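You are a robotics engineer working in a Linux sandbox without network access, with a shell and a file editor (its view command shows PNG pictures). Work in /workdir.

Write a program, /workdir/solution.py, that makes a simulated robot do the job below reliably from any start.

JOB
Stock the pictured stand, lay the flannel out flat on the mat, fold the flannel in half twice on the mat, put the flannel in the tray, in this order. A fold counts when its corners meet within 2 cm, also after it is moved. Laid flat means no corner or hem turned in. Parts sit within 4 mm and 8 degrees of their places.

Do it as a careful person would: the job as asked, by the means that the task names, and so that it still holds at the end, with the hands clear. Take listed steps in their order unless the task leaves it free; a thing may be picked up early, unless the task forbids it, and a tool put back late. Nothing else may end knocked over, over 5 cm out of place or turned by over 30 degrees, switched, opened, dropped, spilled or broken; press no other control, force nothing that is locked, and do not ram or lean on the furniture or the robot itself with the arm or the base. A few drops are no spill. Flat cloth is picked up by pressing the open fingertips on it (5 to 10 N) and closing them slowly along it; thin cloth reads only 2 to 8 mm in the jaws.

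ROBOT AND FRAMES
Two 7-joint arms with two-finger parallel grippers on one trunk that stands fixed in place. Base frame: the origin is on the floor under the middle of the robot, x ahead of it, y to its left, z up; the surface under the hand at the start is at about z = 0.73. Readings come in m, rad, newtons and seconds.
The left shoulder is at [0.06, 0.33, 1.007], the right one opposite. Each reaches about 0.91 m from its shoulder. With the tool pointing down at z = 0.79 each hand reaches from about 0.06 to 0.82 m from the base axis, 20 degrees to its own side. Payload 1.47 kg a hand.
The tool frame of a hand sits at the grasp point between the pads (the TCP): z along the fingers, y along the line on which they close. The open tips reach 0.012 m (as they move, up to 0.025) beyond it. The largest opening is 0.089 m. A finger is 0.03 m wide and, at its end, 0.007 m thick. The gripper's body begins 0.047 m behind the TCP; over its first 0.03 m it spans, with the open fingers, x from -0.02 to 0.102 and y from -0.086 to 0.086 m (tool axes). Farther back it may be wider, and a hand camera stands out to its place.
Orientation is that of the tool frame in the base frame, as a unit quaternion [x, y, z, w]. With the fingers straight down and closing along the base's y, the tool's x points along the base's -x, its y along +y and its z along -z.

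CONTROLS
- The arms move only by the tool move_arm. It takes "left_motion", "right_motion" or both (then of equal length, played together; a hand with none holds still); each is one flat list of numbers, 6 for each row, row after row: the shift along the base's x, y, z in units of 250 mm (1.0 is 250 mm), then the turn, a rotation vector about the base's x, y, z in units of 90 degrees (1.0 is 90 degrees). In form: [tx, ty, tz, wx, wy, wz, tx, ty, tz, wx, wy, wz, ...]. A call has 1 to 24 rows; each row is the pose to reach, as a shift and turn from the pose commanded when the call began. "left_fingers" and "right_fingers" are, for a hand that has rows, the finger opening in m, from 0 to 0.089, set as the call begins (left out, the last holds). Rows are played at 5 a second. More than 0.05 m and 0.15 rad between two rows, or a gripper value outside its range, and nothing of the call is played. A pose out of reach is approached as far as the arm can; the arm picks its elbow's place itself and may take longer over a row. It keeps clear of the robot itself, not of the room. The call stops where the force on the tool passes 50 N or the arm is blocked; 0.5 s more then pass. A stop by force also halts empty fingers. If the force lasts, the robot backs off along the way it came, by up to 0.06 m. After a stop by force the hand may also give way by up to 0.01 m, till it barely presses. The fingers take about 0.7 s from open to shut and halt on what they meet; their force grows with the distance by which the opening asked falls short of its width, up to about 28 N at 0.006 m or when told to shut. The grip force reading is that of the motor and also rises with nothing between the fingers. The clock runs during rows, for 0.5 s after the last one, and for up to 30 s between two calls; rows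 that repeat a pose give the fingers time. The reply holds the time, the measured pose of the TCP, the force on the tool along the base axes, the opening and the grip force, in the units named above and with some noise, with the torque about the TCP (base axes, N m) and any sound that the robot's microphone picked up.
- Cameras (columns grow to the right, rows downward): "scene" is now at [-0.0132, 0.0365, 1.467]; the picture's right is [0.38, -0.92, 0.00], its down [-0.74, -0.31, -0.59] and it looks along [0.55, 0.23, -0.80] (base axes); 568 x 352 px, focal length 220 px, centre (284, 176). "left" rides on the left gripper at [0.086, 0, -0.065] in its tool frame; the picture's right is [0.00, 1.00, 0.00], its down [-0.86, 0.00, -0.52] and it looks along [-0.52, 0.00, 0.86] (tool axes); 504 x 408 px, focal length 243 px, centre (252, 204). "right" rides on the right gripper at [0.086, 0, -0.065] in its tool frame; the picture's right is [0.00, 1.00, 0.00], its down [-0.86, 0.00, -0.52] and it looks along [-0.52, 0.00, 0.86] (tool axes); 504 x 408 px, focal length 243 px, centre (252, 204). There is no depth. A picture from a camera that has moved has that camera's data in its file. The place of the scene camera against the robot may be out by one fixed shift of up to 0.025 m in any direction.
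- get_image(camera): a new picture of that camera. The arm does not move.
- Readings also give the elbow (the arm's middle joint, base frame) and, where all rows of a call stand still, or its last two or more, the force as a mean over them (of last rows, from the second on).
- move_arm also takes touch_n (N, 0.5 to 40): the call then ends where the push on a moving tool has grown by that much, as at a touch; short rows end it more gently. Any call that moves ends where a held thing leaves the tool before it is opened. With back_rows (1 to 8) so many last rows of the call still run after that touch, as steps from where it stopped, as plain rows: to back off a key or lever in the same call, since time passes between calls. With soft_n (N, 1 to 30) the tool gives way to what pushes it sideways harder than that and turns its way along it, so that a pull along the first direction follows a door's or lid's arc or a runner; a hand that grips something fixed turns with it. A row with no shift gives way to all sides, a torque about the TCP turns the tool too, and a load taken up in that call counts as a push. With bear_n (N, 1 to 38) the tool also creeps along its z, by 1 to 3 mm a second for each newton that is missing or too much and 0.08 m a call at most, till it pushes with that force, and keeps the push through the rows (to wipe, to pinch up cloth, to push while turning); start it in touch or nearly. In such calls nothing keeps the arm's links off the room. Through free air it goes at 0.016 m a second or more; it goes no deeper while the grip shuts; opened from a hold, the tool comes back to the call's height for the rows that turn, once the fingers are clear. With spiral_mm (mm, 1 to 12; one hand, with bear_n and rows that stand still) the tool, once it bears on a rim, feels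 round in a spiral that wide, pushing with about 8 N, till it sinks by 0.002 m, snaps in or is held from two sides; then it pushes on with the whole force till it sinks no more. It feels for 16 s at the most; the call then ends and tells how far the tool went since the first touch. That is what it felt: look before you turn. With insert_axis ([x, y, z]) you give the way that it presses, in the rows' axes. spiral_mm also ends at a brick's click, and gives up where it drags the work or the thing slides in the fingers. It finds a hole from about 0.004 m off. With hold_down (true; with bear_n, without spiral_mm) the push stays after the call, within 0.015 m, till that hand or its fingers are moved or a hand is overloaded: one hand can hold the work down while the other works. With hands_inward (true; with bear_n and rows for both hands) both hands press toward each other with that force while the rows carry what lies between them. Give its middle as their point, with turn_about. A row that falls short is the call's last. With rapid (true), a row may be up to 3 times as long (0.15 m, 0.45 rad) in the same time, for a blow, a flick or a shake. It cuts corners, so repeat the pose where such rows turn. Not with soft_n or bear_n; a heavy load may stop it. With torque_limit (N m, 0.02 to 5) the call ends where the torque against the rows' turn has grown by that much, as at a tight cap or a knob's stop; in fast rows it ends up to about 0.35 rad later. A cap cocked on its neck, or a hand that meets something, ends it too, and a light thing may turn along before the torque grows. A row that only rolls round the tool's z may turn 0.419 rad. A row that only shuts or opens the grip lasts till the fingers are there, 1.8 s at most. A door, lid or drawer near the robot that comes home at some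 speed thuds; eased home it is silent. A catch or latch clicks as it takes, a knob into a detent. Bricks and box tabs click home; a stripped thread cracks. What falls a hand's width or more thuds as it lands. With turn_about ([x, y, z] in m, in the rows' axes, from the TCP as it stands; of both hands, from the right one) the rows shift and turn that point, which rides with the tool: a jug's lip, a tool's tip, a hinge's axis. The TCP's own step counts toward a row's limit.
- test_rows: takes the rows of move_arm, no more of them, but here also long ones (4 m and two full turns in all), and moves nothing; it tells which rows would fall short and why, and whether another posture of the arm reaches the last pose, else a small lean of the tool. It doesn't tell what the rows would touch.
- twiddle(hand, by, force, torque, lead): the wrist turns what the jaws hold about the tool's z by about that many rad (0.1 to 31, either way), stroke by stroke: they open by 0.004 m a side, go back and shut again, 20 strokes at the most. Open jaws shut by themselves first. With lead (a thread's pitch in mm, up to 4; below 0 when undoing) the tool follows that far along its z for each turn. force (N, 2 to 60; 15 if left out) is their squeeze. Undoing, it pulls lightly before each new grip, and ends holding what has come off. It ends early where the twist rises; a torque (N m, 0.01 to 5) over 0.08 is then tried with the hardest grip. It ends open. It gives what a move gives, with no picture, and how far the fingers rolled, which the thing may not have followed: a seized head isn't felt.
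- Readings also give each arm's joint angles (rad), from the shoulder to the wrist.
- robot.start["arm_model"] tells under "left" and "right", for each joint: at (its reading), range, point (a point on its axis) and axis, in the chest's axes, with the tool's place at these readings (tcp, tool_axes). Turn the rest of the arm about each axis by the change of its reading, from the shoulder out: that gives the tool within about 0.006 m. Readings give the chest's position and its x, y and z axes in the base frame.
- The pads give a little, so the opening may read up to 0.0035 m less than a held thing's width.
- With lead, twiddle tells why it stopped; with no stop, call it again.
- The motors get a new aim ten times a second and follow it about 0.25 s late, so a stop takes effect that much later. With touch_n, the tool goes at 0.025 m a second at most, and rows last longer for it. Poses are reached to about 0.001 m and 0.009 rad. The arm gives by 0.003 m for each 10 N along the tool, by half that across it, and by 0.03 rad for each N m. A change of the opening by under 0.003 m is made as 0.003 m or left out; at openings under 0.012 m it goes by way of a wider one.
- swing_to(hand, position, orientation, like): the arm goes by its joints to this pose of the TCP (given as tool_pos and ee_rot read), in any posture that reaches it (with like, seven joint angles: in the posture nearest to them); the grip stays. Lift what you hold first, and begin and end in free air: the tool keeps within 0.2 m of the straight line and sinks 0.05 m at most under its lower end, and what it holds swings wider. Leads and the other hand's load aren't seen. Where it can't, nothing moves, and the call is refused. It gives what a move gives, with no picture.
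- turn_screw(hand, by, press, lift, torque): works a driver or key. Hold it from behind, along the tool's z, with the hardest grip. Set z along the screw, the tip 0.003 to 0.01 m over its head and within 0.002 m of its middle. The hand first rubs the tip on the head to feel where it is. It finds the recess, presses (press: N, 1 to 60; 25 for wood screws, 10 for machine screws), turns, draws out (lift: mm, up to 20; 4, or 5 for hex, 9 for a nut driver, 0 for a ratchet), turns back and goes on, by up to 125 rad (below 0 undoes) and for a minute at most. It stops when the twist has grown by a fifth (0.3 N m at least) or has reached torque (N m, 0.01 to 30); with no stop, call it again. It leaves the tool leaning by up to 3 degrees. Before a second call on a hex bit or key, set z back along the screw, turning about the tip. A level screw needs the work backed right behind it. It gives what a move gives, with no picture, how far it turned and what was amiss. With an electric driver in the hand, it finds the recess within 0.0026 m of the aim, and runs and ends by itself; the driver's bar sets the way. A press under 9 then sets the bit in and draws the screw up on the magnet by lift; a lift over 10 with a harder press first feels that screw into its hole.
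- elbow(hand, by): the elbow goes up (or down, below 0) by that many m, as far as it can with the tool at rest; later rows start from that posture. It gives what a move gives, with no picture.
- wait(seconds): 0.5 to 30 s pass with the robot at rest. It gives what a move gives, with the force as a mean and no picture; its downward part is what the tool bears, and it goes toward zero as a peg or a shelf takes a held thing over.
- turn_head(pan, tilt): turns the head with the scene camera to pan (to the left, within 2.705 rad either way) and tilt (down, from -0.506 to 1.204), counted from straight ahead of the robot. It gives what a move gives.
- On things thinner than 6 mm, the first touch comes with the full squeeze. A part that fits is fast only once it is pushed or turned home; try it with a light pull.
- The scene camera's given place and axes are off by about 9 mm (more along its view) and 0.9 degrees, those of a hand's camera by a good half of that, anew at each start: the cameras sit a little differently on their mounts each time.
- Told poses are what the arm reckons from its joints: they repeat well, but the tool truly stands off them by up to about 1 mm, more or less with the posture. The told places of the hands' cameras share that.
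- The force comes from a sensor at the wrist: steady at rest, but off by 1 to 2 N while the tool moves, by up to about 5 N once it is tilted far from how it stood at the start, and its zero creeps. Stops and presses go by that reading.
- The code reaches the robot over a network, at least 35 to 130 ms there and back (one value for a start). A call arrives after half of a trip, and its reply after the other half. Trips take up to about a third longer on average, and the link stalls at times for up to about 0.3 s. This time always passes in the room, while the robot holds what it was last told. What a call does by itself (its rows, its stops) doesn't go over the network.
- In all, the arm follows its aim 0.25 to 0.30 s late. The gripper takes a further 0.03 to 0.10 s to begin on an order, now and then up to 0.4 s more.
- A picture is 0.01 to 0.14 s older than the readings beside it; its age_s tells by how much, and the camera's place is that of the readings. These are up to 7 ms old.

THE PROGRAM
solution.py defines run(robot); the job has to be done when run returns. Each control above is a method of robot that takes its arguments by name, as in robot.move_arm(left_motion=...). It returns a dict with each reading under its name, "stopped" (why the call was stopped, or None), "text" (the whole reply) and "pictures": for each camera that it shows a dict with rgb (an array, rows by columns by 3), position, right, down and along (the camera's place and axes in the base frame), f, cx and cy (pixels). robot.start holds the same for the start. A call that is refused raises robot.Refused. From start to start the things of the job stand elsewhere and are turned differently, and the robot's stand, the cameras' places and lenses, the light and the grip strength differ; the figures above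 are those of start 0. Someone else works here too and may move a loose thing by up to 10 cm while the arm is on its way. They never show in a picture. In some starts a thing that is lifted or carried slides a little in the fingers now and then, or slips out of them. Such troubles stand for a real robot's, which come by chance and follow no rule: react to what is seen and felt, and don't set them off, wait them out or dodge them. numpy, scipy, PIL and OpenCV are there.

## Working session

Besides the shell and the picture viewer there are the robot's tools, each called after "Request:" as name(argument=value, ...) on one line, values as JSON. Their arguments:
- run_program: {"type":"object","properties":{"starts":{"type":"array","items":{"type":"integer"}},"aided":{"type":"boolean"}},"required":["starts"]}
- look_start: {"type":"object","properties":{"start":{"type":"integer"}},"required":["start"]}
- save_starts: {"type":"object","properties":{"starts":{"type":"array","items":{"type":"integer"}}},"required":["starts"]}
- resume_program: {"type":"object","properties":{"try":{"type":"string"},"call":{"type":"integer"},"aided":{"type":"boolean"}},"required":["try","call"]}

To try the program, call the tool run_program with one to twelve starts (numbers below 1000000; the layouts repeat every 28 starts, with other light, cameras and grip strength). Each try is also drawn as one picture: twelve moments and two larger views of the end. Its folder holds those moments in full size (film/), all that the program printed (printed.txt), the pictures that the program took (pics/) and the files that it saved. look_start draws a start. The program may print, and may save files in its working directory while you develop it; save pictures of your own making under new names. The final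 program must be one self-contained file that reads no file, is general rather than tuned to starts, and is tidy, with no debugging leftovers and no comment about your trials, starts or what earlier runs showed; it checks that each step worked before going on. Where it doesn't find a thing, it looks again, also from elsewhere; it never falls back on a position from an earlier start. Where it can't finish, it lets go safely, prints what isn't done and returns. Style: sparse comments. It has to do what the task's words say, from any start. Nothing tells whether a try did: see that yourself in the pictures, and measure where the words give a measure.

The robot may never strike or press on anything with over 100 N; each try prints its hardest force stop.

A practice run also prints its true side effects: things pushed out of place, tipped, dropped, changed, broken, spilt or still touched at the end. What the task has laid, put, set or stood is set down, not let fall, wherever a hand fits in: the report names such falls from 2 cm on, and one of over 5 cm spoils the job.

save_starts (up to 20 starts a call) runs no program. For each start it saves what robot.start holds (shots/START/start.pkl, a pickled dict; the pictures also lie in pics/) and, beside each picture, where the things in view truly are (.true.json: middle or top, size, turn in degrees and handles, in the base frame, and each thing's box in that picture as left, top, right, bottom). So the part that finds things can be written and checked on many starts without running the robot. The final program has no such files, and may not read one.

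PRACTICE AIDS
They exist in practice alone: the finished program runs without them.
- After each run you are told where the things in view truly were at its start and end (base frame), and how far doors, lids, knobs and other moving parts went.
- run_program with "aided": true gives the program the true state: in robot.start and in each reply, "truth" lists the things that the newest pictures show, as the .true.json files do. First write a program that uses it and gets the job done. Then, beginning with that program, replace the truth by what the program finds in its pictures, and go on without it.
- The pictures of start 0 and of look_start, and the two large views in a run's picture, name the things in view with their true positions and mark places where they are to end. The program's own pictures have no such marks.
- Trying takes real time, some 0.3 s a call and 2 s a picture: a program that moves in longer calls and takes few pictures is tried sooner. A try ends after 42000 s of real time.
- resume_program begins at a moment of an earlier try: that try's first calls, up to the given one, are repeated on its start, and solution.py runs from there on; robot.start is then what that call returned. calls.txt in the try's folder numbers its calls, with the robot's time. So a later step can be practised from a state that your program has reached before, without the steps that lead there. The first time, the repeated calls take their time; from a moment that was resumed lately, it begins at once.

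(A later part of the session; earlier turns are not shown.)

```bash
cd /workdir && for d in runs/083_*; do echo "== $d"; cut -c1-170 $d/printed.txt | head -40; done | head -260
```

```text
== runs/083_start589
stocked t=307
flat 2.503 g1.9 g3.2 u77.2/s44.1/b21,11  2301 o0.85 z1,13,1,6 >0 t=434
flat 1.401 g3.2 g2.9 u-0.2/s3.5/b1,4 c6.6 c1.8  2103 o0.98 z1,12,10,7 >1 t=519
fold1 g2.4,2.4 174,341 f.982 P2,13 far1,-2 near5,6 z2,1,1,11 >2 t=571
fold2 g4.5 188,324 f.861 P2,12 far1,-2 near6,5 z2,1,1,10 >0 t=610
flat TOP 0.001 g2.9 g1.9 u37.7/s0.0/b8,5  1230 o0.88 z1,17,5,1 >0 t=682
flat 0.501 g2.9 g2.9 u2.6/s0.2/b3,9 c1.0 c4.1  2103 o0.99 z5,11,11,1 >1 t=771
fold1 g2.4,2.4 174,342 f.983 P3,6 far0,-2 near5,2 z4,2,1,3 >2 t=823
fold2 g4.0 g5.6 hang139,144,145,136 S13.7 175,176 f.975 A15 x0,0,-2,-13 y-1,0,-2,-5 z7,4,2,1 >3 t=900
stow g4.5,6.4 hang140,151,152,149 B4.6 177,174 f.965 A11 x-3,0,-2,-7 y-2,0,-10,-8 z13,9,7,5 >4 t=959
end t=961
== runs/083_start590
stocked t=316
flat 2.903 g1.5 g2.9 u9.0/s12.3/b7,6  2301 o0.98 z1,1,1,5 >0 t=443
flat 0.721 g2.9 g2.9 u0.3/s0.7/b3,4 c0.5 c5.5  3210 o1.00 z6,11,10,1 >1 t=528
fold1 g2.4,2.4 170,343 f.980 P9,14 far-12,0 near-9,-1 z9,1,1,2 >2 t=580
fold2 g3.5 g4.4 hang131,146,144,139 S16.1 172,177 f.979 A16 x-12,0,-6,-15 y-2,0,5,-5 z14,3,2,1 >3 t=657
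stow g4.8,4.0 hang129,154,152,150 B7.5 173,178 f.964 A22 x-19,0,-5,-12 y-3,0,3,-3 z18,7,6,5 >0 t=723
flat TOP 0.312 g2.4 g2.9 u157.0/s79.8/b15,20  1130 o0.60 z1,1,3,1 >0 t=800
flat TOP -0.03 g2.9 g3.5 u97.5/s51.9/b0,17  1032 o0.69 z14,5,19,7 >0 t=865
flat 4.430 g11.7 g2.9 u39.5/s7.4/b3,9  1032 o0.88 z14,16,7,7 >0 t=928
flat 0.721 g2.0 g2.9 u5.8/s5.4/b6,5 c17.2  0123 o0.99 z1,1,1,13 >0 t=1009
flat 0.603 g2.4 g2.4 u1.2/s0.6/b0,4 c2.8 c8.7  1032 o0.99 z9,12,7,3 >0 t=1086
flat -0.23 g2.9 g2.4 u-0.4/s0.5/b3,4 c0.7 c1.4  1230 o0.99 z1,8,11,1 >1 t=1162
fold1 g2.4,2.4 171,343 f.980 P5,14 far-5,-2 near-6,-13 z2,1,1,1 >2 t=1215
fold2 g2.4 185,325 f.864 P8,9 far-8,-1 near-3,-8 z3,1,1,1 >0 t=1256
flat TOP 0.120 g2.9 g2.4 u67.0/s5.2/b6,11  2103 o0.89 z1,3,24,1 >0 t=1324
flat 1.223 g2.9 g2.9 u4.2/s1.7/b1,4 c0.5 c1.3  1230 o1.00 z1,9,15,1 >1 t=1413
fold1 g2.4,2.4 171,342 f.984 P5,9 far-5,-2 near-5,-8 z2,1,1,1 >2 t=1471
fold2 g3.5 g4.4 hang130,145,144,136 S20.3 174,178 f.970 A21 x-12,0,-5,-20 y-4,0,5,-7 z4,3,1,1 >0 t=1550
flat TOP 0.132 g2.4 g0.0 g2.4 u188.6/s10.3/b12,6  3123 o0.43 z9,4,12,9 >0 t=1650
flat TOP -0.23 g2.4 g2.9 u29.3/s10.1/b4,5  1230 o0.96 z1,23,1,5 >0 t=1731
flat 0.610 g2.4 g2.4 u9.1/s1.6/b7,6 c4.8 c8.9  2103 o1.00 z3,1,9,2 >1 t=1814
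end t=1817
== runs/083_start592
stocked t=217
flat 3.303 g2.5 g2.9 u241.3/s130.7/b39,52  2330 o0.35 z7,1,1,1 >0 t=327
flat 4.532 g2.5 g9.1 u17.9/s8.4/b3,8  1230 o0.97 z5,1,1,1 >0 t=395
flat 1.830 g2.9 g2.5 u34.8/s0.1/b-2,5  1032 o0.90 z1,4,13,3 >0 t=464
flat -0.30 g2.5 g11.6 u22.9/s1.2/b6,7  1032 o0.96 z1,18,22,2 >0 t=541
flat 1.421 g2.9 g2.9 u13.1/s3.9/b4,8  0123 o0.99 z1,1,10,1 >0 t=623
flat 1.823 g2.9 g2.9 u-2.1/s0.5/b3,1 c8.5 c7.5  0321 o1.00 z9,1,7,9 >1 t=710
fold1 g2.5,2.9 172,342 f.985 P9,9 far-2,-2 near1,1 z13,4,1,10 >2 t=770
fold2 g3.6 g4.4 hang119,126,127,120 S13.6 174,174 f.970 A19 x-4,0,-1,-14 y-3,0,-1,-4 z18,7,1,2 >3 t=849
stow g4.0,6.1 hang140,150,152,150 B3.3 FORCED 174,172 f.974 A15 x-4,0,-2,-5 y-2,0,-8,-5 z21,12,8,6 >0 t=913
flat TOP 0.132 g2.5 g2.1 u135.8/s32.6/b7,8  1032 o0.73 z1,1,1,1 >0 t=988
flat -1.23 g2.9 g2.9 u12.9/s3.6/b2,6  1230 o0.98 z2,2,14,1 >0 t=1055
flat 1.830 g2.9 u11.9/s1.9/b2,6 c0.7 c3.6  1230 o0.98 z2,1,6,1 >1 t=1112
fold1 g2.9,2.5 172,343 f.941 P11,12 far-6,-7 near-7,-8 z8,1,1,1 >0 t=1170
flat TOP 0.410 g1.5 g2.9 u46.0/s2.8/b13,4  2103 o0.89 z1,26,3,5 >0 t=1244
flat 1.132 g2.9 g2.9 u5.4/s1.9/b3,9 c3.8 c3.4  1230 o1.00 z1,11,16,1 >1 t=1337
fold1 g2.5,2.5 170,344 f.982 P3,3 far-2,1 near2,-2 z3,1,1,2 >2 t=1395
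fold2 g2.1 181,330 f.878 P2,6 far-1,1 near5,3 z3,1,1,3 >0 t=1437
flat TOP 0.201 g2.9 g2.9 u46.5/s3.4/b3,5  2103 o0.90 z1,7,3,1 >0 t=1508
flat 1.323 g2.9 g2.5 u2.2/s3.7/b2,6 c3.1 c1.9  1230 o1.00 z2,14,16,1 >1 t=1594
fold1 g2.5,2.5 170,345 f.985 P3,8 far-5,-3 near-2,-2 z7,1,1,2 >2 t=1649
fold2 g2.1 184,328 f.869 P3,8 far-6,-3 near0,2 z6,1,1,3 >0 t=1692
end t=1718
== runs/083_start593
stocked t=202
flat 2.703 g2.0 g2.7 u15.6/s10.6/b7,6  2301 o0.98 z1,1,1,4 >0 t=305
flat 0.721 g2.7 g2.7 u2.2/s0.7/b8,3 c2.4 c10.8  3210 o1.00 z11,11,1,1 >0 t=388
flat 0.301 g2.7 g2.3 u1.9/s8.3/b0,4 c2.4 c1.4  3012 o1.00 z1,9,11,1 >1 t=469
fold1 g2.3,2.3 170,342 f.990 P8,9 far-8,1 near-4,-8 z3,1,1,1 >2 t=519
fold2 g3.9 g4.3 hang119,136,131,128 S12.4 172,175 f.968 A14 x-7,0,-2,-12 y1,0,2,-5 z7,5,4,1 >3 t=595
stow g4.3,12.1 174,173 f.964 A15 x-7,0,-3,-12 y2,0,-2,-8 z7,5,4,1 >3 t=646
stow g4.3,12.9 173,174 f.966 A15 x-9,0,-3,-12 y0,0,-1,-8 z7,5,4,1 >3 t=695
stow g9.7,12.1 173,170 f.967 A14 x-11,0,-2,-11 y0,0,-1,-7 z7,5,5,1 >3 t=740
stow g4.3,12.1 176,171 f.959 A16 x-12,0,-3,-11 y1,0,-3,-10 z7,6,6,1 >3 t=785
stow g9.0,4.3 hang110,135,134,151 B12.3 177,175 f.934 A32 x-23,0,-6,8 y4,0,-1,0 z11,10,9,5 >0 t=846
flat TOP 0.222 g0.0 g2.3 u247.4/s8.2/b4,7  A18 x0,0,-7,5 y0,0,-16,-16 z12,12,11,5 >0 t=892
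flat TOP 1.232 g5.1 u243.8/s0.7/b2,13  A88 x10,0,-50,-38 y2,0,-61,-64 z5,11,15,5 >0 t=927
flat 3.202 g12.5 g2.3 u221.7/s48.8/b12,-6  2312 o0.51 z1,12,1,1 >0 t=1007
flat TOP -1.12 g5.5 g2.7 u18.8/s3.4/b9,5  3210 o0.97 z11,2,24,1 >0 t=1069
flat 0.830 g2.0 g2.7 u3.8/s6.1/b2,4 c9.2 c2.6  2301 o0.98 z1,1,13,9 >1 t=1158
fold1 g2.3,2.3 170,340 f.966 P9,17 far-5,-16 near5,5 z1,3,1,6 >2 t=1209
fold2 g3.9 g3.1 196,233 f.780 P11,15 far-1,-15 near7,4 z1,3,1,8 >0 t=1269
flat TOP -0.32 g2.7 g0.8 g2.7 u202.5/s83.8/b31,19  0320 o0.40 z14,7,2,14 >0 t=1352
flat TOP 2.502 g2.7 g3.5 u212.2/s1.6/b15,10  0021 o0.36 z30,30,27,6 >0 t=1419
flat 0.321 g10.9 g7.0 u76.1/s20.7/b9,10  0123 o0.84 z5,14,1,1 >0 t=1480
flat 0.703 g2.3 g2.7 u16.8/s2.0/b2,9  1032 o0.95 z1,1,16,6 >0 t=1551
flat 0.832 g2.7 g2.7 u1.2/s4.8/b0,6 c12.3  1230 o1.00 z13,9,12,13 >0 t=1624
end t=1708
== runs/083_start597
stocked t=242
flat 2.023 u282.1/s37.9/b19,6  3012 o0.18 z1,15,1,1 >0 t=317
flat 2.503 g1.9 g2.9 u52.6/s1.0/b6,15  2301 o0.91 z1,1,1,5 >0 t=392
flat 1.301 g2.9 g2.9 u5.1/s3.4/b3,6 c8.7  2103 o1.00 z2,10,9,13 >0 t=467
flat 0.721 g2.9 g2.9 u5.9/s1.9/b4,8 c6.4 c8.2  3210 o1.00 z13,1,1,6 >1 t=547
fold1 g2.4,2.4 170,344 f.968 P9,19 far-15,6 near0,-8 z17,7,4,8 >2 t=605
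fold2 g4.5 187,331 f.852 P7,22 far-18,7 near3,-6 z17,7,5,8 >0 t=653
flat TOP -0.20 g2.9 g2.9 u29.2/s13.4/b7,5  1032 o0.92 z1,1,11,1 >0 t=731
flat 0.412 g2.9 g2.9 u5.9/s0.1/b0,9 c8.4 c3.6  0123 o0.99 z1,14,7,1 >1 t=818
fold1 g2.4,2.4 172,342 f.977 P4,15 far0,3 near13,7 z3,1,3,5 >2 t=871
fold2 g3.5 g6.1 hang123,132,132,118 175,177 f.953 A22 x-5,0,0,-20 y-2,0,3,6 z17,16,14,9 >0 t=940
flat TOP -0.13 g8.3 g4.0 u214.9/s98.2/b14,15  P6,9 far283,-12 near283,-12 z6,10,10,6 >0 t=1015
flat TOP -0.30 u215.2/s98.7/b14,15  P6,9 far283,-12 near283,-12 z6,10,10,6 >0 t=1036
flat -0.03 g3.5 g2.4 u179.3/s38.2/b19,55  2132 o0.48 z14,11,19,14 >0 t=1117
flat TOP 3.920 g1.9 g4.0 u232.0/s27.7/b47,12  0023 o0.54 z1,1,13,2 >0 t=1197
flat TOP 4.021 g2.9 g4.8 u220.6/s18.9/b45,17  0023 o0.55 z1,1,1,21 >0 t=1269
flat 3.223 g2.9 g3.5 u273.6/s28.3/b9,16  0021 o0.27 z1,1,17,1 >0 t=1319
flat TOP 3.203 g3.5 g2.4 u205.2/s50.0/b13,7  3022 o0.41 z26,1,1,1 >0 t=1396
flat TOP 3.112 g3.2 g0.0 u216.9/s43.3/b17,9  3012 o0.44 z26,4,2,3 >0 t=1459
flat 3.723 g2.9 g3.5 u300.0/s12.1/b6,12  0022 o0.24 z1,1,12,12 >0 t=1523
flat TOP 3.323 g2.9 g3.2 u63.1/s15.0/b6,17  0321 o0.80 z1,8,14,1 >0 t=1592
flat 2.721 g3.2 g3.2 u46.6/s10.4/b3,15  0123 o0.85 z1,22,2,1 >0 t=1662
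flat 1.310 g1.9 g2.9 u28.3/s9.0/b9,14  3012 o0.90 z19,1,14,1 >0 t=1734
end t=1743
== runs/083_start599
stocked t=256
flat 5.7 u270.9/s2.0/b7,12  3012 o0.19 z5,15,1,1 >0 t=308
flat 5.7 g1.6 u264.5/s73.2/b0,25  2302 o0.21 z1,6,1,1 >0 t=340
flat 2.103 g2.0 g3.6 u89.3/s32.1/b17,44  2301 o0.80 z1,1,1,1 >0 t=416
flat 3.201 g2.3 g12.1 u47.6/s13.0/b32,10  2103 o0.92 z1,2,1,5 >0 t=484
flat 1.123 g2.9 g2.9 u9.6/s5.6/b3,13  1230 o1.00 z1,8,9,9 >0 t=561
flat 1.703 g2.9 g2.9 u12.7/s9.4/b5,12  2301 o0.98 z5,11,6,1 >0 t=646
flat 2.601 g2.9 g2.3 u13.1/s3.4/b13,11  2103 o1.00 z1,16,10,1 >0 t=722
flat 2.803 g3.2 g2.3 u11.3/s2.3/b1,18  2301 o0.98 z5,10,10,1 >0 t=794
flat 3.101 g2.3 u16.6/s5.8/b2,17  2301 o0.98 z4,10,12,1 >0 t=833
flat 3.403 g2.9 g6.8 u10.9/s0.6/b2,11 c13.1  2301 o0.98 z5,10,6,1 >0 t=902
flat 1.901 g2.9 u10.1/s0.9/b3,11 c10.8 c5.1  2301 o0.98 z5,10,9,1 >1 t=958
fold1 g2.3,2.3 172,346 f.961 P14,27 far4,-8 near27,-4 z12,1,1,2 >2 t=1014
fold2 g3.2 g4.0 199,262 f.763 P14,25 far-2,-6 near23,-11 z13,1,1,1 >0 t=1072
flat TOP 2.113 g4.3 g1.6 u281.8/s14.2/b30,18  A66 x61,0,0,44 y25,0,0,0 z1,1,1,16 >0 t=1150
flat TOP 3.623 g0.0 g2.3 g3.2 u277.1/s54.1/b17,17  0320 o0.21 z5,54,29,5 >0 t=1232
flat 3.203 g2.9 u259.6/s57.4/b22,6  0320 o0.23 z8,47,9,8 >0 t=1293
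flat TOP 2.803 g3.2 g3.6 u249.9/s35.6/b11,16  2301 o0.32 z8,10,2,22 >0 t=1373
flat TOP -0.01 g2.9 g2.0 u40.9/s0.2/b14,8  2103 o0.88 z1,8,10,6 >0 t=1448
flat 1.523 g2.9 g2.9 u14.5/s4.4/b3,19  1230 o1.00 z1,10,9,5 >0 t=1523
flat 1.603 g2.9 g2.9 u20.2/s10.0/b3,17  1032 o0.96 z13,6,7,1 >0 t=1607
flat 2.023 g2.9 g2.3 u22.1/s6.0/b3,17  0321 o0.97 z5,8,1,13 >0 t=1684
flat 2.701 g3.2 u23.6/s8.5/b9,15  0321 o0.96 z11,9,1,13 >0 t=1723
end t=1762
== runs/083_start601
stocked t=313
flat 3.103 g1.5 g2.7 u13.9/s10.3/b6,8  2301 o0.99 z1,1,1,4 >0 t=438
flat 0.721 g2.7 g2.7 u0.4/s1.2/b3,4 c0.9 c11.3  3210 o1.00 z11,10,10,1 >0 t=526
flat -0.10 g2.7 u-1.1/s2.1/b4,4 c0.7 c10.1  3210 o0.99 z11,10,3,1 >0 t=588
flat 0.603 g2.7 g2.1 u-0.5/s4.4/b3,3 c5.5 c3.3  2301 o0.99 z1,1,11,6 >1 t=680
fold1 g2.4,2.4 172,345 f.976 P6,8 far5,-3 near5,-4 z2,1,1,5 >2 t=736
fold2 g3.9 g4.8 hang141,143,145,139 S15.7 173,176 f.983 A16 x1,0,-1,-14 y-4,0,0,-3 z7,6,4,3 >3 t=817
stow g4.5,5.1 hang137,150,152,148 B7.9 175,175 f.959 A16 x-8,0,0,-8 y-14,0,-6,-4 z11,12,10,6 >0 t=881
flat TOP 0.432 g2.7 u248.4/s5.4/b2,9  A23 x0,0,-14,-5 y0,0,-17,-19 z11,11,6,9 >0 t=920
flat TOP 0.330 g2.4 u246.3/s25.4/b7,40  A81 x0,0,-41,-33 y0,0,-70,-70 z5,5,9,15 >0 t=962
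flat 3.801 g2.1 u245.1/s15.7/b11,11  A69 x57,0,-2,57 y-37,0,-61,-37 z18,8,7,18 >0 t=1010
flat TOP 4.130 g3.3 g2.4 u224.5/s56.9/b15,-7  1301 o0.38 z2,8,2,2 >0 t=1098
flat TOP -1.01 g2.4 u258.4/s2.8/b-7,4  1301 o0.38 z2,8,5,2 >0 t=1148
flat -0.01 g3.3 g3.3 u6.4/s6.4/b6,2  2103 o0.97 z9,1,4,9 >0 t=1212
flat 0.223 g2.7 g2.7 u4.0/s5.1/b7,7 c9.4 c14.5  1230 o1.00 z14,9,1,10 >0 t=1300
flat 0.403 g7.5 g2.4 u5.9/s13.5/b1,8  1032 o0.95 z1,6,11,1 >0 t=1374
flat 1.232 g2.7 g2.7 u11.6/s3.2/b6,8 c8.3 c6.4  0321 o0.98 z3,12,1,1 >1 t=1461
fold1 g2.4,2.4 172,349 f.970 P7,10 far5,-4 near3,-6 z9,1,2,1 >2 t=1517
fold2 g3.6 g3.9 209,253 f.728 P5,13 far12,1 near3,-4 z7,1,2,1 >0 t=1576
flat TOP -0.03 g2.7 g3.3 u176.9/s76.2/b12,32  2001 o0.58 z1,5,5,1 >0 t=1656
flat TOP 2.220 g3.9 g2.7 u160.7/s64.5/b11,8  1200 o0.61 z1,1,3,3 >0 t=1725
flat 2.510 g2.7 g2.7 u46.2/s3.6/b2,8  2103 o0.88 z1,14,1,13 >0 t=1792
end t=1813
== runs/083_start603
stocked t=277
flat 2.303 g1.6 g2.9 u79.9/s14.5/b6,18  2301 o0.82 z2,8,1,9 >0 t=399
flat 1.621 g3.2 g2.3 u61.7/s8.2/b4,20  3210 o0.89 z1,3,32,1 >0 t=475
flat -0.12 g2.0 g7.6 u35.9/s8.2/b1,7  3210 o0.90 z1,3,31,1 >0 t=546
flat 1.503 g2.9 g2.9 u-0.4/s1.2/b5,2 c2.0 c1.2  2301 o1.00 z1,16,12,3 >1 t=636
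fold1 g2.3,2.3 170,342 f.985 P5,8 far5,-2 near3,-5 z2,1,1,7 >2 t=688
fold2 g4.0 g5.2 hang142,142,146,138 S15.8 171,175 f.986 A16 x2,0,-2,-13 y-2,0,-2,-6 z3,2,1,1 >3 t=765
stow g4.9,5.9 hang140,150,154,149 B6.0 FORCED 171,174 f.975 A10 x-8,0,-1,-7 y-6,0,-8,-5 z8,8,7,5 >0 t=824
flat TOP 0.030 g0.0 g2.9 u245.7/s4.3/b3,9  A16 x0,0,-10,-4 y0,0,-12,-14 z7,7,5,6 >0 t=881
flat TOP 1.130 u245.7/s3.7/b3,9  A16 x0,0,-10,-4 y0,0,-12,-14 z7,7,5,6 >0 t=897
flat 2.130 g4.0 u245.0/s3.8/b4,10  A21 x0,0,-10,-3 y0,0,-18,-12 z7,7,5,7 >0 t=935
flat TOP 3.430 g4.3 u242.5/s3.7/b6,28  P8,13 far0,0 near7,7 z5,5,5,13 >0 t=970
flat TOP 3.910 g6.8 u254.6/s13.1/b11,33  P14,20 far71,62 near70,42 z5,5,5,5 >0 t=1010
flat 1.803 g2.9 g3.2 u146.0/s80.5/b28,30  0321 o0.65 z4,3,2,3 >0 t=1099
flat 1.312 g2.9 g4.0 u70.7/s27.0/b12,17  3210 o0.90 z1,2,1,4 >0 t=1182
flat 0.903 g2.3 g2.9 u5.0/s0.5/b4,6 c13.4  2301 o1.00 z1,15,10,15 >0 t=1259
flat 0.921 g2.9 g3.2 u6.4/s8.7/b4,9 c4.4 c4.2  3210 o0.99 z1,12,2,1 >1 t=1345
fold1 g2.3,2.9 170,341 f.945 P3,10 far-1,-3 near0,-10 z1,1,4,2 >0 t=1401
flat TOP 0.413 g2.3 g2.3 u38.0/s2.0/b26,8  1032 o0.99 z1,1,1,9 >0 t=1477
flat 0.621 u37.9/s1.5/b26,7  1032 o0.99 z1,1,1,9 >0 t=1498
flat 1.021 g2.9 g2.9 u51.0/s5.0/b11,11  0123 o0.90 z1,20,34,25 >0 t=1576
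flat 0.921 g2.3 g9.2 u47.6/s35.4/b1,19  0123 o0.86 z1,12,1,29 >0 t=1648
flat 0.921 g11.5 g2.0 u2.6/s8.9/b0,7 c10.4  0123 o0.98 z1,12,2,16 >0 t=1715
end t=1778
== runs/083_start607
stocked t=207
flat 6.0 g2.9 u253.1/s37.9/b11,21  3002 o0.34 z3,1,1,1 >0 t=269
flat 3.102 g2.9 g4.0 u301.0/s0.1/b31,44  1201 o0.39 z6,14,5,6 >0 t=346
flat 5.101 g2.9 g2.9 u18.5/s7.1/b11,6  2103 o0.96 z1,14,10,1 >0 t=417
flat 1.623 g2.9 g2.9 u32.1/s18.4/b4,8  1230 o0.94 z9,8,13,6 >0 t=487
flat 1.603 g3.3 g2.9 u14.9/s6.9/b5,13  1032 o0.94 z11,8,15,2 >0 t=560
flat 4.003 g2.9 g2.9 u23.6/s5.2/b6,14  1032 o0.95 z11,11,10,6 >0 t=638
flat 2.323 g2.9 g2.9 u17.4/s3.2/b9,10  1230 o0.96 z11,15,19,5 >0 t=713
flat 5.2 g2.9 u27.3/s23.2/b5,10  1230 o0.90 z10,6,20,3 >0 t=764
flat 4.223 g2.0 g2.9 u18.4/s5.3/b5,13  1230 o0.97 z11,8,11,4 >0 t=835
flat 1.032 g2.0 g2.9 u14.5/s3.9/b7,13  1230 o0.96 z11,19,10,5 >0 t=897
flat 1.803 g3.3 g2.4 u11.5/s1.2/b14,13  1032 o0.97 z11,13,1,4 >0 t=973
flat 5.603 g2.0 g2.9 u12.6/s1.4/b14,13  1032 o0.98 z11,4,14,4 >0 t=1054
flat 3.423 g2.9 g2.9 u12.7/s1.0/b13,11  1230 o0.98 z11,11,8,5 >0 t=1130
flat 5.5 g2.9 u38.7/s24.1/b3,9  1230 o0.88 z10,13,23,1 >0 t=1180
flat 1.823 g2.4 g2.0 u39.2/s18.2/b9,9  1230 o0.87 z12,12,14,4 >0 t=1245
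flat 3.803 g2.9 g4.4 u12.9/s1.3/b11,12 c2.5 c15.5  1032 o0.96 z10,14,7,1 >1 t=1327
fold1 g2.4,2.9 169,349 f.938 P17,28 far-27,-2 near-17,-1 z11,4,4,1 >0 t=1384
flat TOP 0.802 g2.9 g7.3 u198.4/s18.5/b24,27  0120 o0.55 z1,16,19,1 >0 t=1451
flat TOP 3.920 g0.0 g5.3 g2.9 u191.9/s27.6/b-6,23  1023 o0.42 z1,18,2,7 >0 t=1554
flat 8.0 g3.3 u170.2/s64.7/b22,21  0023 o0.73 z1,1,16,2 >0 t=1594
flat 3.123 g2.0 u158.6/s65.5/b21,22  0023 o0.73 z1,1,11,3 >0 t=1632
flat 4.623 g2.0 u167.5/s68.5/b22,22  0023 o0.73 z1,1,12,4 >0 t=1675
end t=1708
== runs/083_start610
stocked t=420
flat 2.803 g2.0 g2.7 u15.2/s12.6/b8,11  2301 o0.97 z1,1,1,20 >0 t=566
flat 1.921 g2.7 g2.7 u1.3/s4.1/b6,2 c2.2 c10.9  3210 o1.00 z11,12,1,1 >0 t=653
flat 0.501 g2.7 g2.4 u4.8/s5.8/b0,4 c1.3 c2.0  3012 o1.00 z1,8,11,1 >1 t=735
fold1 g2.4,2.4 173,341 f.985 P7,11 far-7,0 near-3,-10 z3,1,4,6 >2 t=786
fold2 g4.1 185,327 f.860 P6,7 far-6,0 near-4,-6 z3,1,5,7 >0 t=826
flat TOP 0.023 g2.0 g2.7 u43.4/s2.7/b5,8  0321 o0.90 z1,7,27,3 >0 t=894
flat 1.401 g2.7 g2.4 u18.0/s6.7/b14,4  3012 o0.99 z1,10,19,11 >0 t=968
flat 0.823 g2.0 g2.7 u12.7/s0.7/b3,18  0321 o1.00 z1,13,1,1 >0 t=1044
flat 2.301 g2.7 g2.7 u12.8/s2.6/b12,4  3012 o0.99 z1,14,15,1 >0 t=1118
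flat 0.523 g2.7 g2.7 u10.6/s0.2/b2,16  0321 o1.00 z1,13,12,1 >0 t=1195
flat 0.703 g2.7 g1.7 u11.2/s2.3/b6,13  1032 o0.99 z1,1,11,8 >0 t=1259
flat 0.832 g2.0 u11.2/s0.0/b7,13  1032 o1.00 z1,1,13,8 >0 t=1298
flat 1.432 g2.0 u11.2/s1.7/b7,16  1032 o1.00 z1,1,12,7 >0 t=1334
flat 1.332 g2.0 g2.7 u14.2/s8.4/b1,18  0321 o0.99 z1,8,3,1 >0 t=1402
flat 1.430 g2.7 g2.7 u15.3/s0.6/b7,14  1032 o0.98 z1,1,1,5 >0 t=1472
flat 0.823 g2.7 g2.7 u13.8/s1.7/b0,17  1230 o0.99 z15,4,16,7 >0 t=1550
flat 1.430 g3.1 u15.6/s0.0/b12,16  1230 o0.98 z15,4,21,6 >0 t=1590
flat 2.821 g2.7 g3.1 u14.5/s6.5/b5,14  0123 o0.96 z18,19,1,21 >0 t=1662
flat 2.023 g3.1 g2.7 u14.3/s7.3/b7,24  0321 o1.00 z1,1,3,3 >0 t=1732
flat 2.403 g2.7 g3.1 u17.8/s3.9/b9,24  1032 o0.98 z3,1,1,6 >0 t=1798
flat 1.723 g7.5 g2.4 u25.5/s1.8/b29,23  0321 o0.99 z1,1,8,3 >0 t=1871
end t=1925
== runs/083_start613
stocked t=258
flat 2.003 g2.0 g4.0 u56.5/s1.1/b8,16  2301 o0.83 z11,13,1,8 >0 t=372
flat 1.601 g2.8 g2.8 u0.9/s0.3/b2,7 c9.9  2103 o0.98 z9,10,10,1 >0 t=448
flat 1.823 g2.8 g2.8 u-2.5/s1.1/b1,2 c1.5 c6.2  1230 o0.99 z3,4,12,1 >1 t=538
fold1 g2.4,2.4 171,344 f.977 P5,6 far-4,0 near-5,-4 z4,1,1,1 >2 t=592
fold2 g4.0 g5.2 hang133,138,138,137 172,183 f.933 A13 x-1,0,-3,-10 y1,0,11,1 z8,5,6,1 >0 t=660
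flat TOP -0.23 g5.2 g4.8 u176.2/s4.3/b2,3  P6,11 far272,-11 near266,-18 z10,22,22,4 >0 t=731
flat TOP -0.13 g2.4 g2.8 u214.2/s15.6/b1,5  1133 o0.35 z1,1,1,1 >0 t=811
flat 5.113 g2.8 g2.4 u172.9/s26.2/b5,14  2130 o0.48 z1,1,1,2 >0 t=889
flat TOP 6.532 g3.2 g2.8 u77.0/s2.8/b21,19  1032 o0.83 z28,2,29,1 >0 t=964
flat 2.323 g3.2 g3.2 u38.6/s1.0/b2,7  1230 o0.90 z1,4,1,1 >0 t=1033
flat 1.230 g2.8 g3.6 u68.3/s9.9/b6,14  1032 o0.80 z25,3,11,1 >0 t=1104
flat 2.123 g2.8 g2.8 u58.7/s3.6/b9,7  1230 o0.86 z1,3,2,1 >0 t=1165
flat 0.903 g12.4 g5.2 u65.5/s25.5/b0,15  1032 o0.83 z20,3,6,1 >0 t=1225
flat 2.132 g3.2 g3.6 u50.1/s5.4/b7,8  1230 o0.88 z1,13,1,1 >0 t=1296
flat 1.103 g3.2 g3.2 u59.2/s1.9/b2,23  2301 o0.85 z3,1,2,1 >0 t=1380
flat 4.0 g2.8 u67.5/s18.3/b0,14  2301 o0.77 z2,1,35,1 >0 t=1429
flat 2.032 g2.8 g2.8 u45.0/s5.8/b8,19  1230 o0.89 z1,1,2,4 >0 t=1503
flat 1.103 g3.6 u52.6/s1.9/b9,19  1230 o0.85 z1,1,2,1 >0 t=1536
flat 2.503 g8.0 g3.2 u43.4/s5.9/b-5,23  1032 o0.84 z19,4,23,6 >0 t=1600
flat 2.932 g4.4 g2.4 u60.8/s18.7/b4,20  0321 o0.84 z3,13,16,21 >0 t=1683
flat 1.703 g10.8 g3.6 u48.9/s1.7/b5,19  1032 o0.88 z21,4,17,10 >0 t=1749
end t=1759
== runs/083_start615
stocked t=371
flat 2.623 g3.7 g3.0 u97.7/s16.0/b11,11  0320 o0.69 z1,1,7,1 >0 t=521
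flat 3.101 g3.0 g1.9 u80.3/s16.8/b3,5  3012 o0.81 z2,8,1,1 >0 t=586
```

```bash
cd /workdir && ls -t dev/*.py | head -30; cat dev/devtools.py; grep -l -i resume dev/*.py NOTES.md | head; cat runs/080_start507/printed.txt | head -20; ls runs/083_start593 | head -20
```

```text
dev/h3.py
dev/h2.py
dev/h1.py
dev/t_mock14.py
dev/t_mock12.py
dev/t_mock13.py
dev/exp_c13.py
dev/g6.py
dev/g5.py
dev/g4.py
dev/g3.py
dev/g2.py
dev/g1.py
dev/final_082.py
dev/q7.py
dev/par2.py
dev/t_blk3.py
dev/t_blk2.py
dev/t_stow.py
dev/exp_c12.py
dev/lab_r2_run.py
dev/par.py
dev/s3.py
dev/clash.py
dev/t_mock11.py
dev/exp_c11.py
dev/lab_r2.py
dev/s2.py
dev/s1.py
dev/lab_r1.py
# ---- development only
import builtins, os, pickle, time
np.set_printoptions(precision=4, suppress=True, linewidth=200)
START = int(os.getcwd().split('start')[-1].split('_')[0]) if 'start' in os.getcwd() else 0
_log = open('log.txt', 'w') if 'runs' in os.getcwd() else None
def print(*a):
    builtins.print(*a, file=_log, flush=True)
TRUTH = {}
class Spy:
    """Logs calls and saves pictures."""
    STD = ('tool_pos', 'ee_rot', 'wrist_force', 'moment', 'finger_gap', 'finger_force', 'joint angles', 'elbow:', 'mean force', 'joints allow', 'chest', 'head pan', 'stops so far')
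    def __init__(s, robot):
        s.r = robot; s.start = robot.start; s.Refused = robot.Refused; s.n = 0; s.last = robot.start; s.calls = open('trace.txt', 'w')
        TRUTH.update({t['name']: t for t in robot.start.get('truth', [])})
    def __getattr__(s, name):
        def call(**k):
            import sys
            f = sys._getframe(1); chain = []
            while f and len(chain) < 6:
                if f.f_code.co_name not in ('play', 'move', 'go', 'stay', 'look', '<module>', '<dictcomp>', '<listcomp>'): chain.append(f.f_code.co_name)
                if f.f_code.co_name == 'run': break
                f = f.f_back
            r = getattr(s.r, name)(**k); s.n += 1
            TRUTH.update({t['name']: t for t in r.get('truth', [])})
            extra = [l for l in r['text'].split('\n') if not l.startswith('t:') and not any(x in l[:32] for x in s.STD) and l != 'taken']
            if name == 'get_image':
                p = r['pictures'][k['camera']]
                pickle.dump({**p, 'truth': {t['name']: t for t in r.get('truth', [])}, 'state': {a: b for a, b in s.last.items() if a not in ('pictures', 'truth', 'text')}, 'by': chain}, open('p%03d_%s_%s.pkl' % (s.n, k['camera'], chain[0]), 'wb'))
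                line = k['camera']
            elif 't' in r:
                s.last = r
                line = 't=%.1f ' % r['t'] + str({a: b for a, b in k.items() if 'motion' not in a})
                for h in HANDS:
                    if h + '_motion' in k or k.get('hand') == h:
                        line += ' | %s %s F%s g%s/%s J%s' % (h[0], r[h + '_tool_pos'], r.get(h + '_mean force', r[h + '_wrist_force']), r[h + '_finger_gap'], r[h + '_finger_force'], np.round(r[h + '_joint angles'], 1).tolist())
            else: line = ''
            s.calls.write('%d %s %s %s %s\n' % (s.n, '<'.join(chain[:3]), name, line, extra or '')); s.calls.flush()
            if name != 'test_rows' and any(('out of reach' in l or 'passed its limit' in l or 'blocked' in l) for l in extra): print('!!', s.n, chain[:2], str(extra)[:200])
            return r
        return call

NAMES = {'stand': 'polishing stand', 'tin': 'wax tin', 'lid': 'wax tin lid', 'block': 'buffing block', 'rouge': 'rouge bar', 'board': 'polishing board'}
def against_truth(t):
    T = TRUTH.get(NAMES.get(t.shape.name, t.shape.name))
    if not T: return ''
    return '[%s t%.1f/%d%s]' % (((t.p - T.get('centre', T.get('top'))) * 1000).round(1), np.degrees(t.tilt), T.get('tilt', 0),
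                                '' if t.shape.form == 'disc' else ' y%.1f' % wrap(np.degrees(t.yaw) - T['yaw'], 0, 90))
def errors(bench):
    return '\n'.join('%s %.2f %s' % (s.name, t.score, against_truth(t)) for s, t in bench.things.items())
def cloth_truth():
    t = TRUTH.get('flannel')
    if not t: return ''
    c = np.array(t['own_corners']); worst = 1000 * max(norm(a - b) for a in c for b in c)
    pairs = sorted(1000 * norm(c[i] - c[j]) for i in range(4) for j in range(i))[:2]
    return 'open %s top %s %s own %s' % (t['lies_open'], t['top_z'], 'ALL %.0f' % worst if worst < 90 else 'PAIRS %.0f %.0f' % tuple(pairs) if pairs[1] < 60 else '', ' '.join('%d,%d,%d' % tuple(np.round((np.array(c) - [0, 0, .73]) * 1000)) for c in t['own_corners']))
dbg = print
def dbg_look(folder, tag, hands=None):
    if not TRUTH: return
    def call():
        for h in (hands or sorted(folder.holding) or HANDS): folder.rig.look(h)
    call.__code__ = call.__code__.replace(co_name='dbg' + tag)
    call()
    print(tag, cloth_truth(), [folder.rig.pose(h).point([0, 0, .0255]) for h in sorted(folder.holding)], [folder.rig.gap(h) for h in sorted(folder.holding)])
def corner_truth(p):
    t = TRUTH.get('flannel')
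    if not t: return ''
    c = np.array(t['own_corners']); k = np.argmin(norm(c[:, :2] - p))
    return 'c%d%s' % (k, np.round((c[k] - vec(p, TABLE)) * 1000).astype(int).tolist())
NOTES.md
lowarc 0.038
on: 284/2.4 335/4.4 F3 | g35: 293/3.7 333/5.3 F1 | g29: 299/12.0 335/13.5 F0 | g22: 306/12.9 334/13.9 F0 | g16: 313/10.5 334/11.4 F2 | g10: 317/8.5 336/9.3 F5 | shut: 317/8.8 336/9.6 F6
shut  g7.5,12.3 x [ -5   0  -5 -14] y [-3  0 -2 -3] z [9 5 2 1] A15
high  g3.6,11.7 hang [134 189 189 154] y [-99   0  -4 -88]
calls.txt
film
film.png
log.txt
p003_left_survey.pkl
p004_right_survey.pkl
p006_left_survey.pkl
p007_right_survey.pkl
p009_left_survey.pkl
p010_right_survey.pkl
p012_left_survey.pkl
p013_right_survey.pkl
p015_left_survey.pkl
p016_right_survey.pkl
p020_left_view_of.pkl
p023_left_view_of.pkl
p026_left_take.pkl
p039_left_view_of.pkl
p042_left_view_of.pkl
p045_left_view_of.pkl
```

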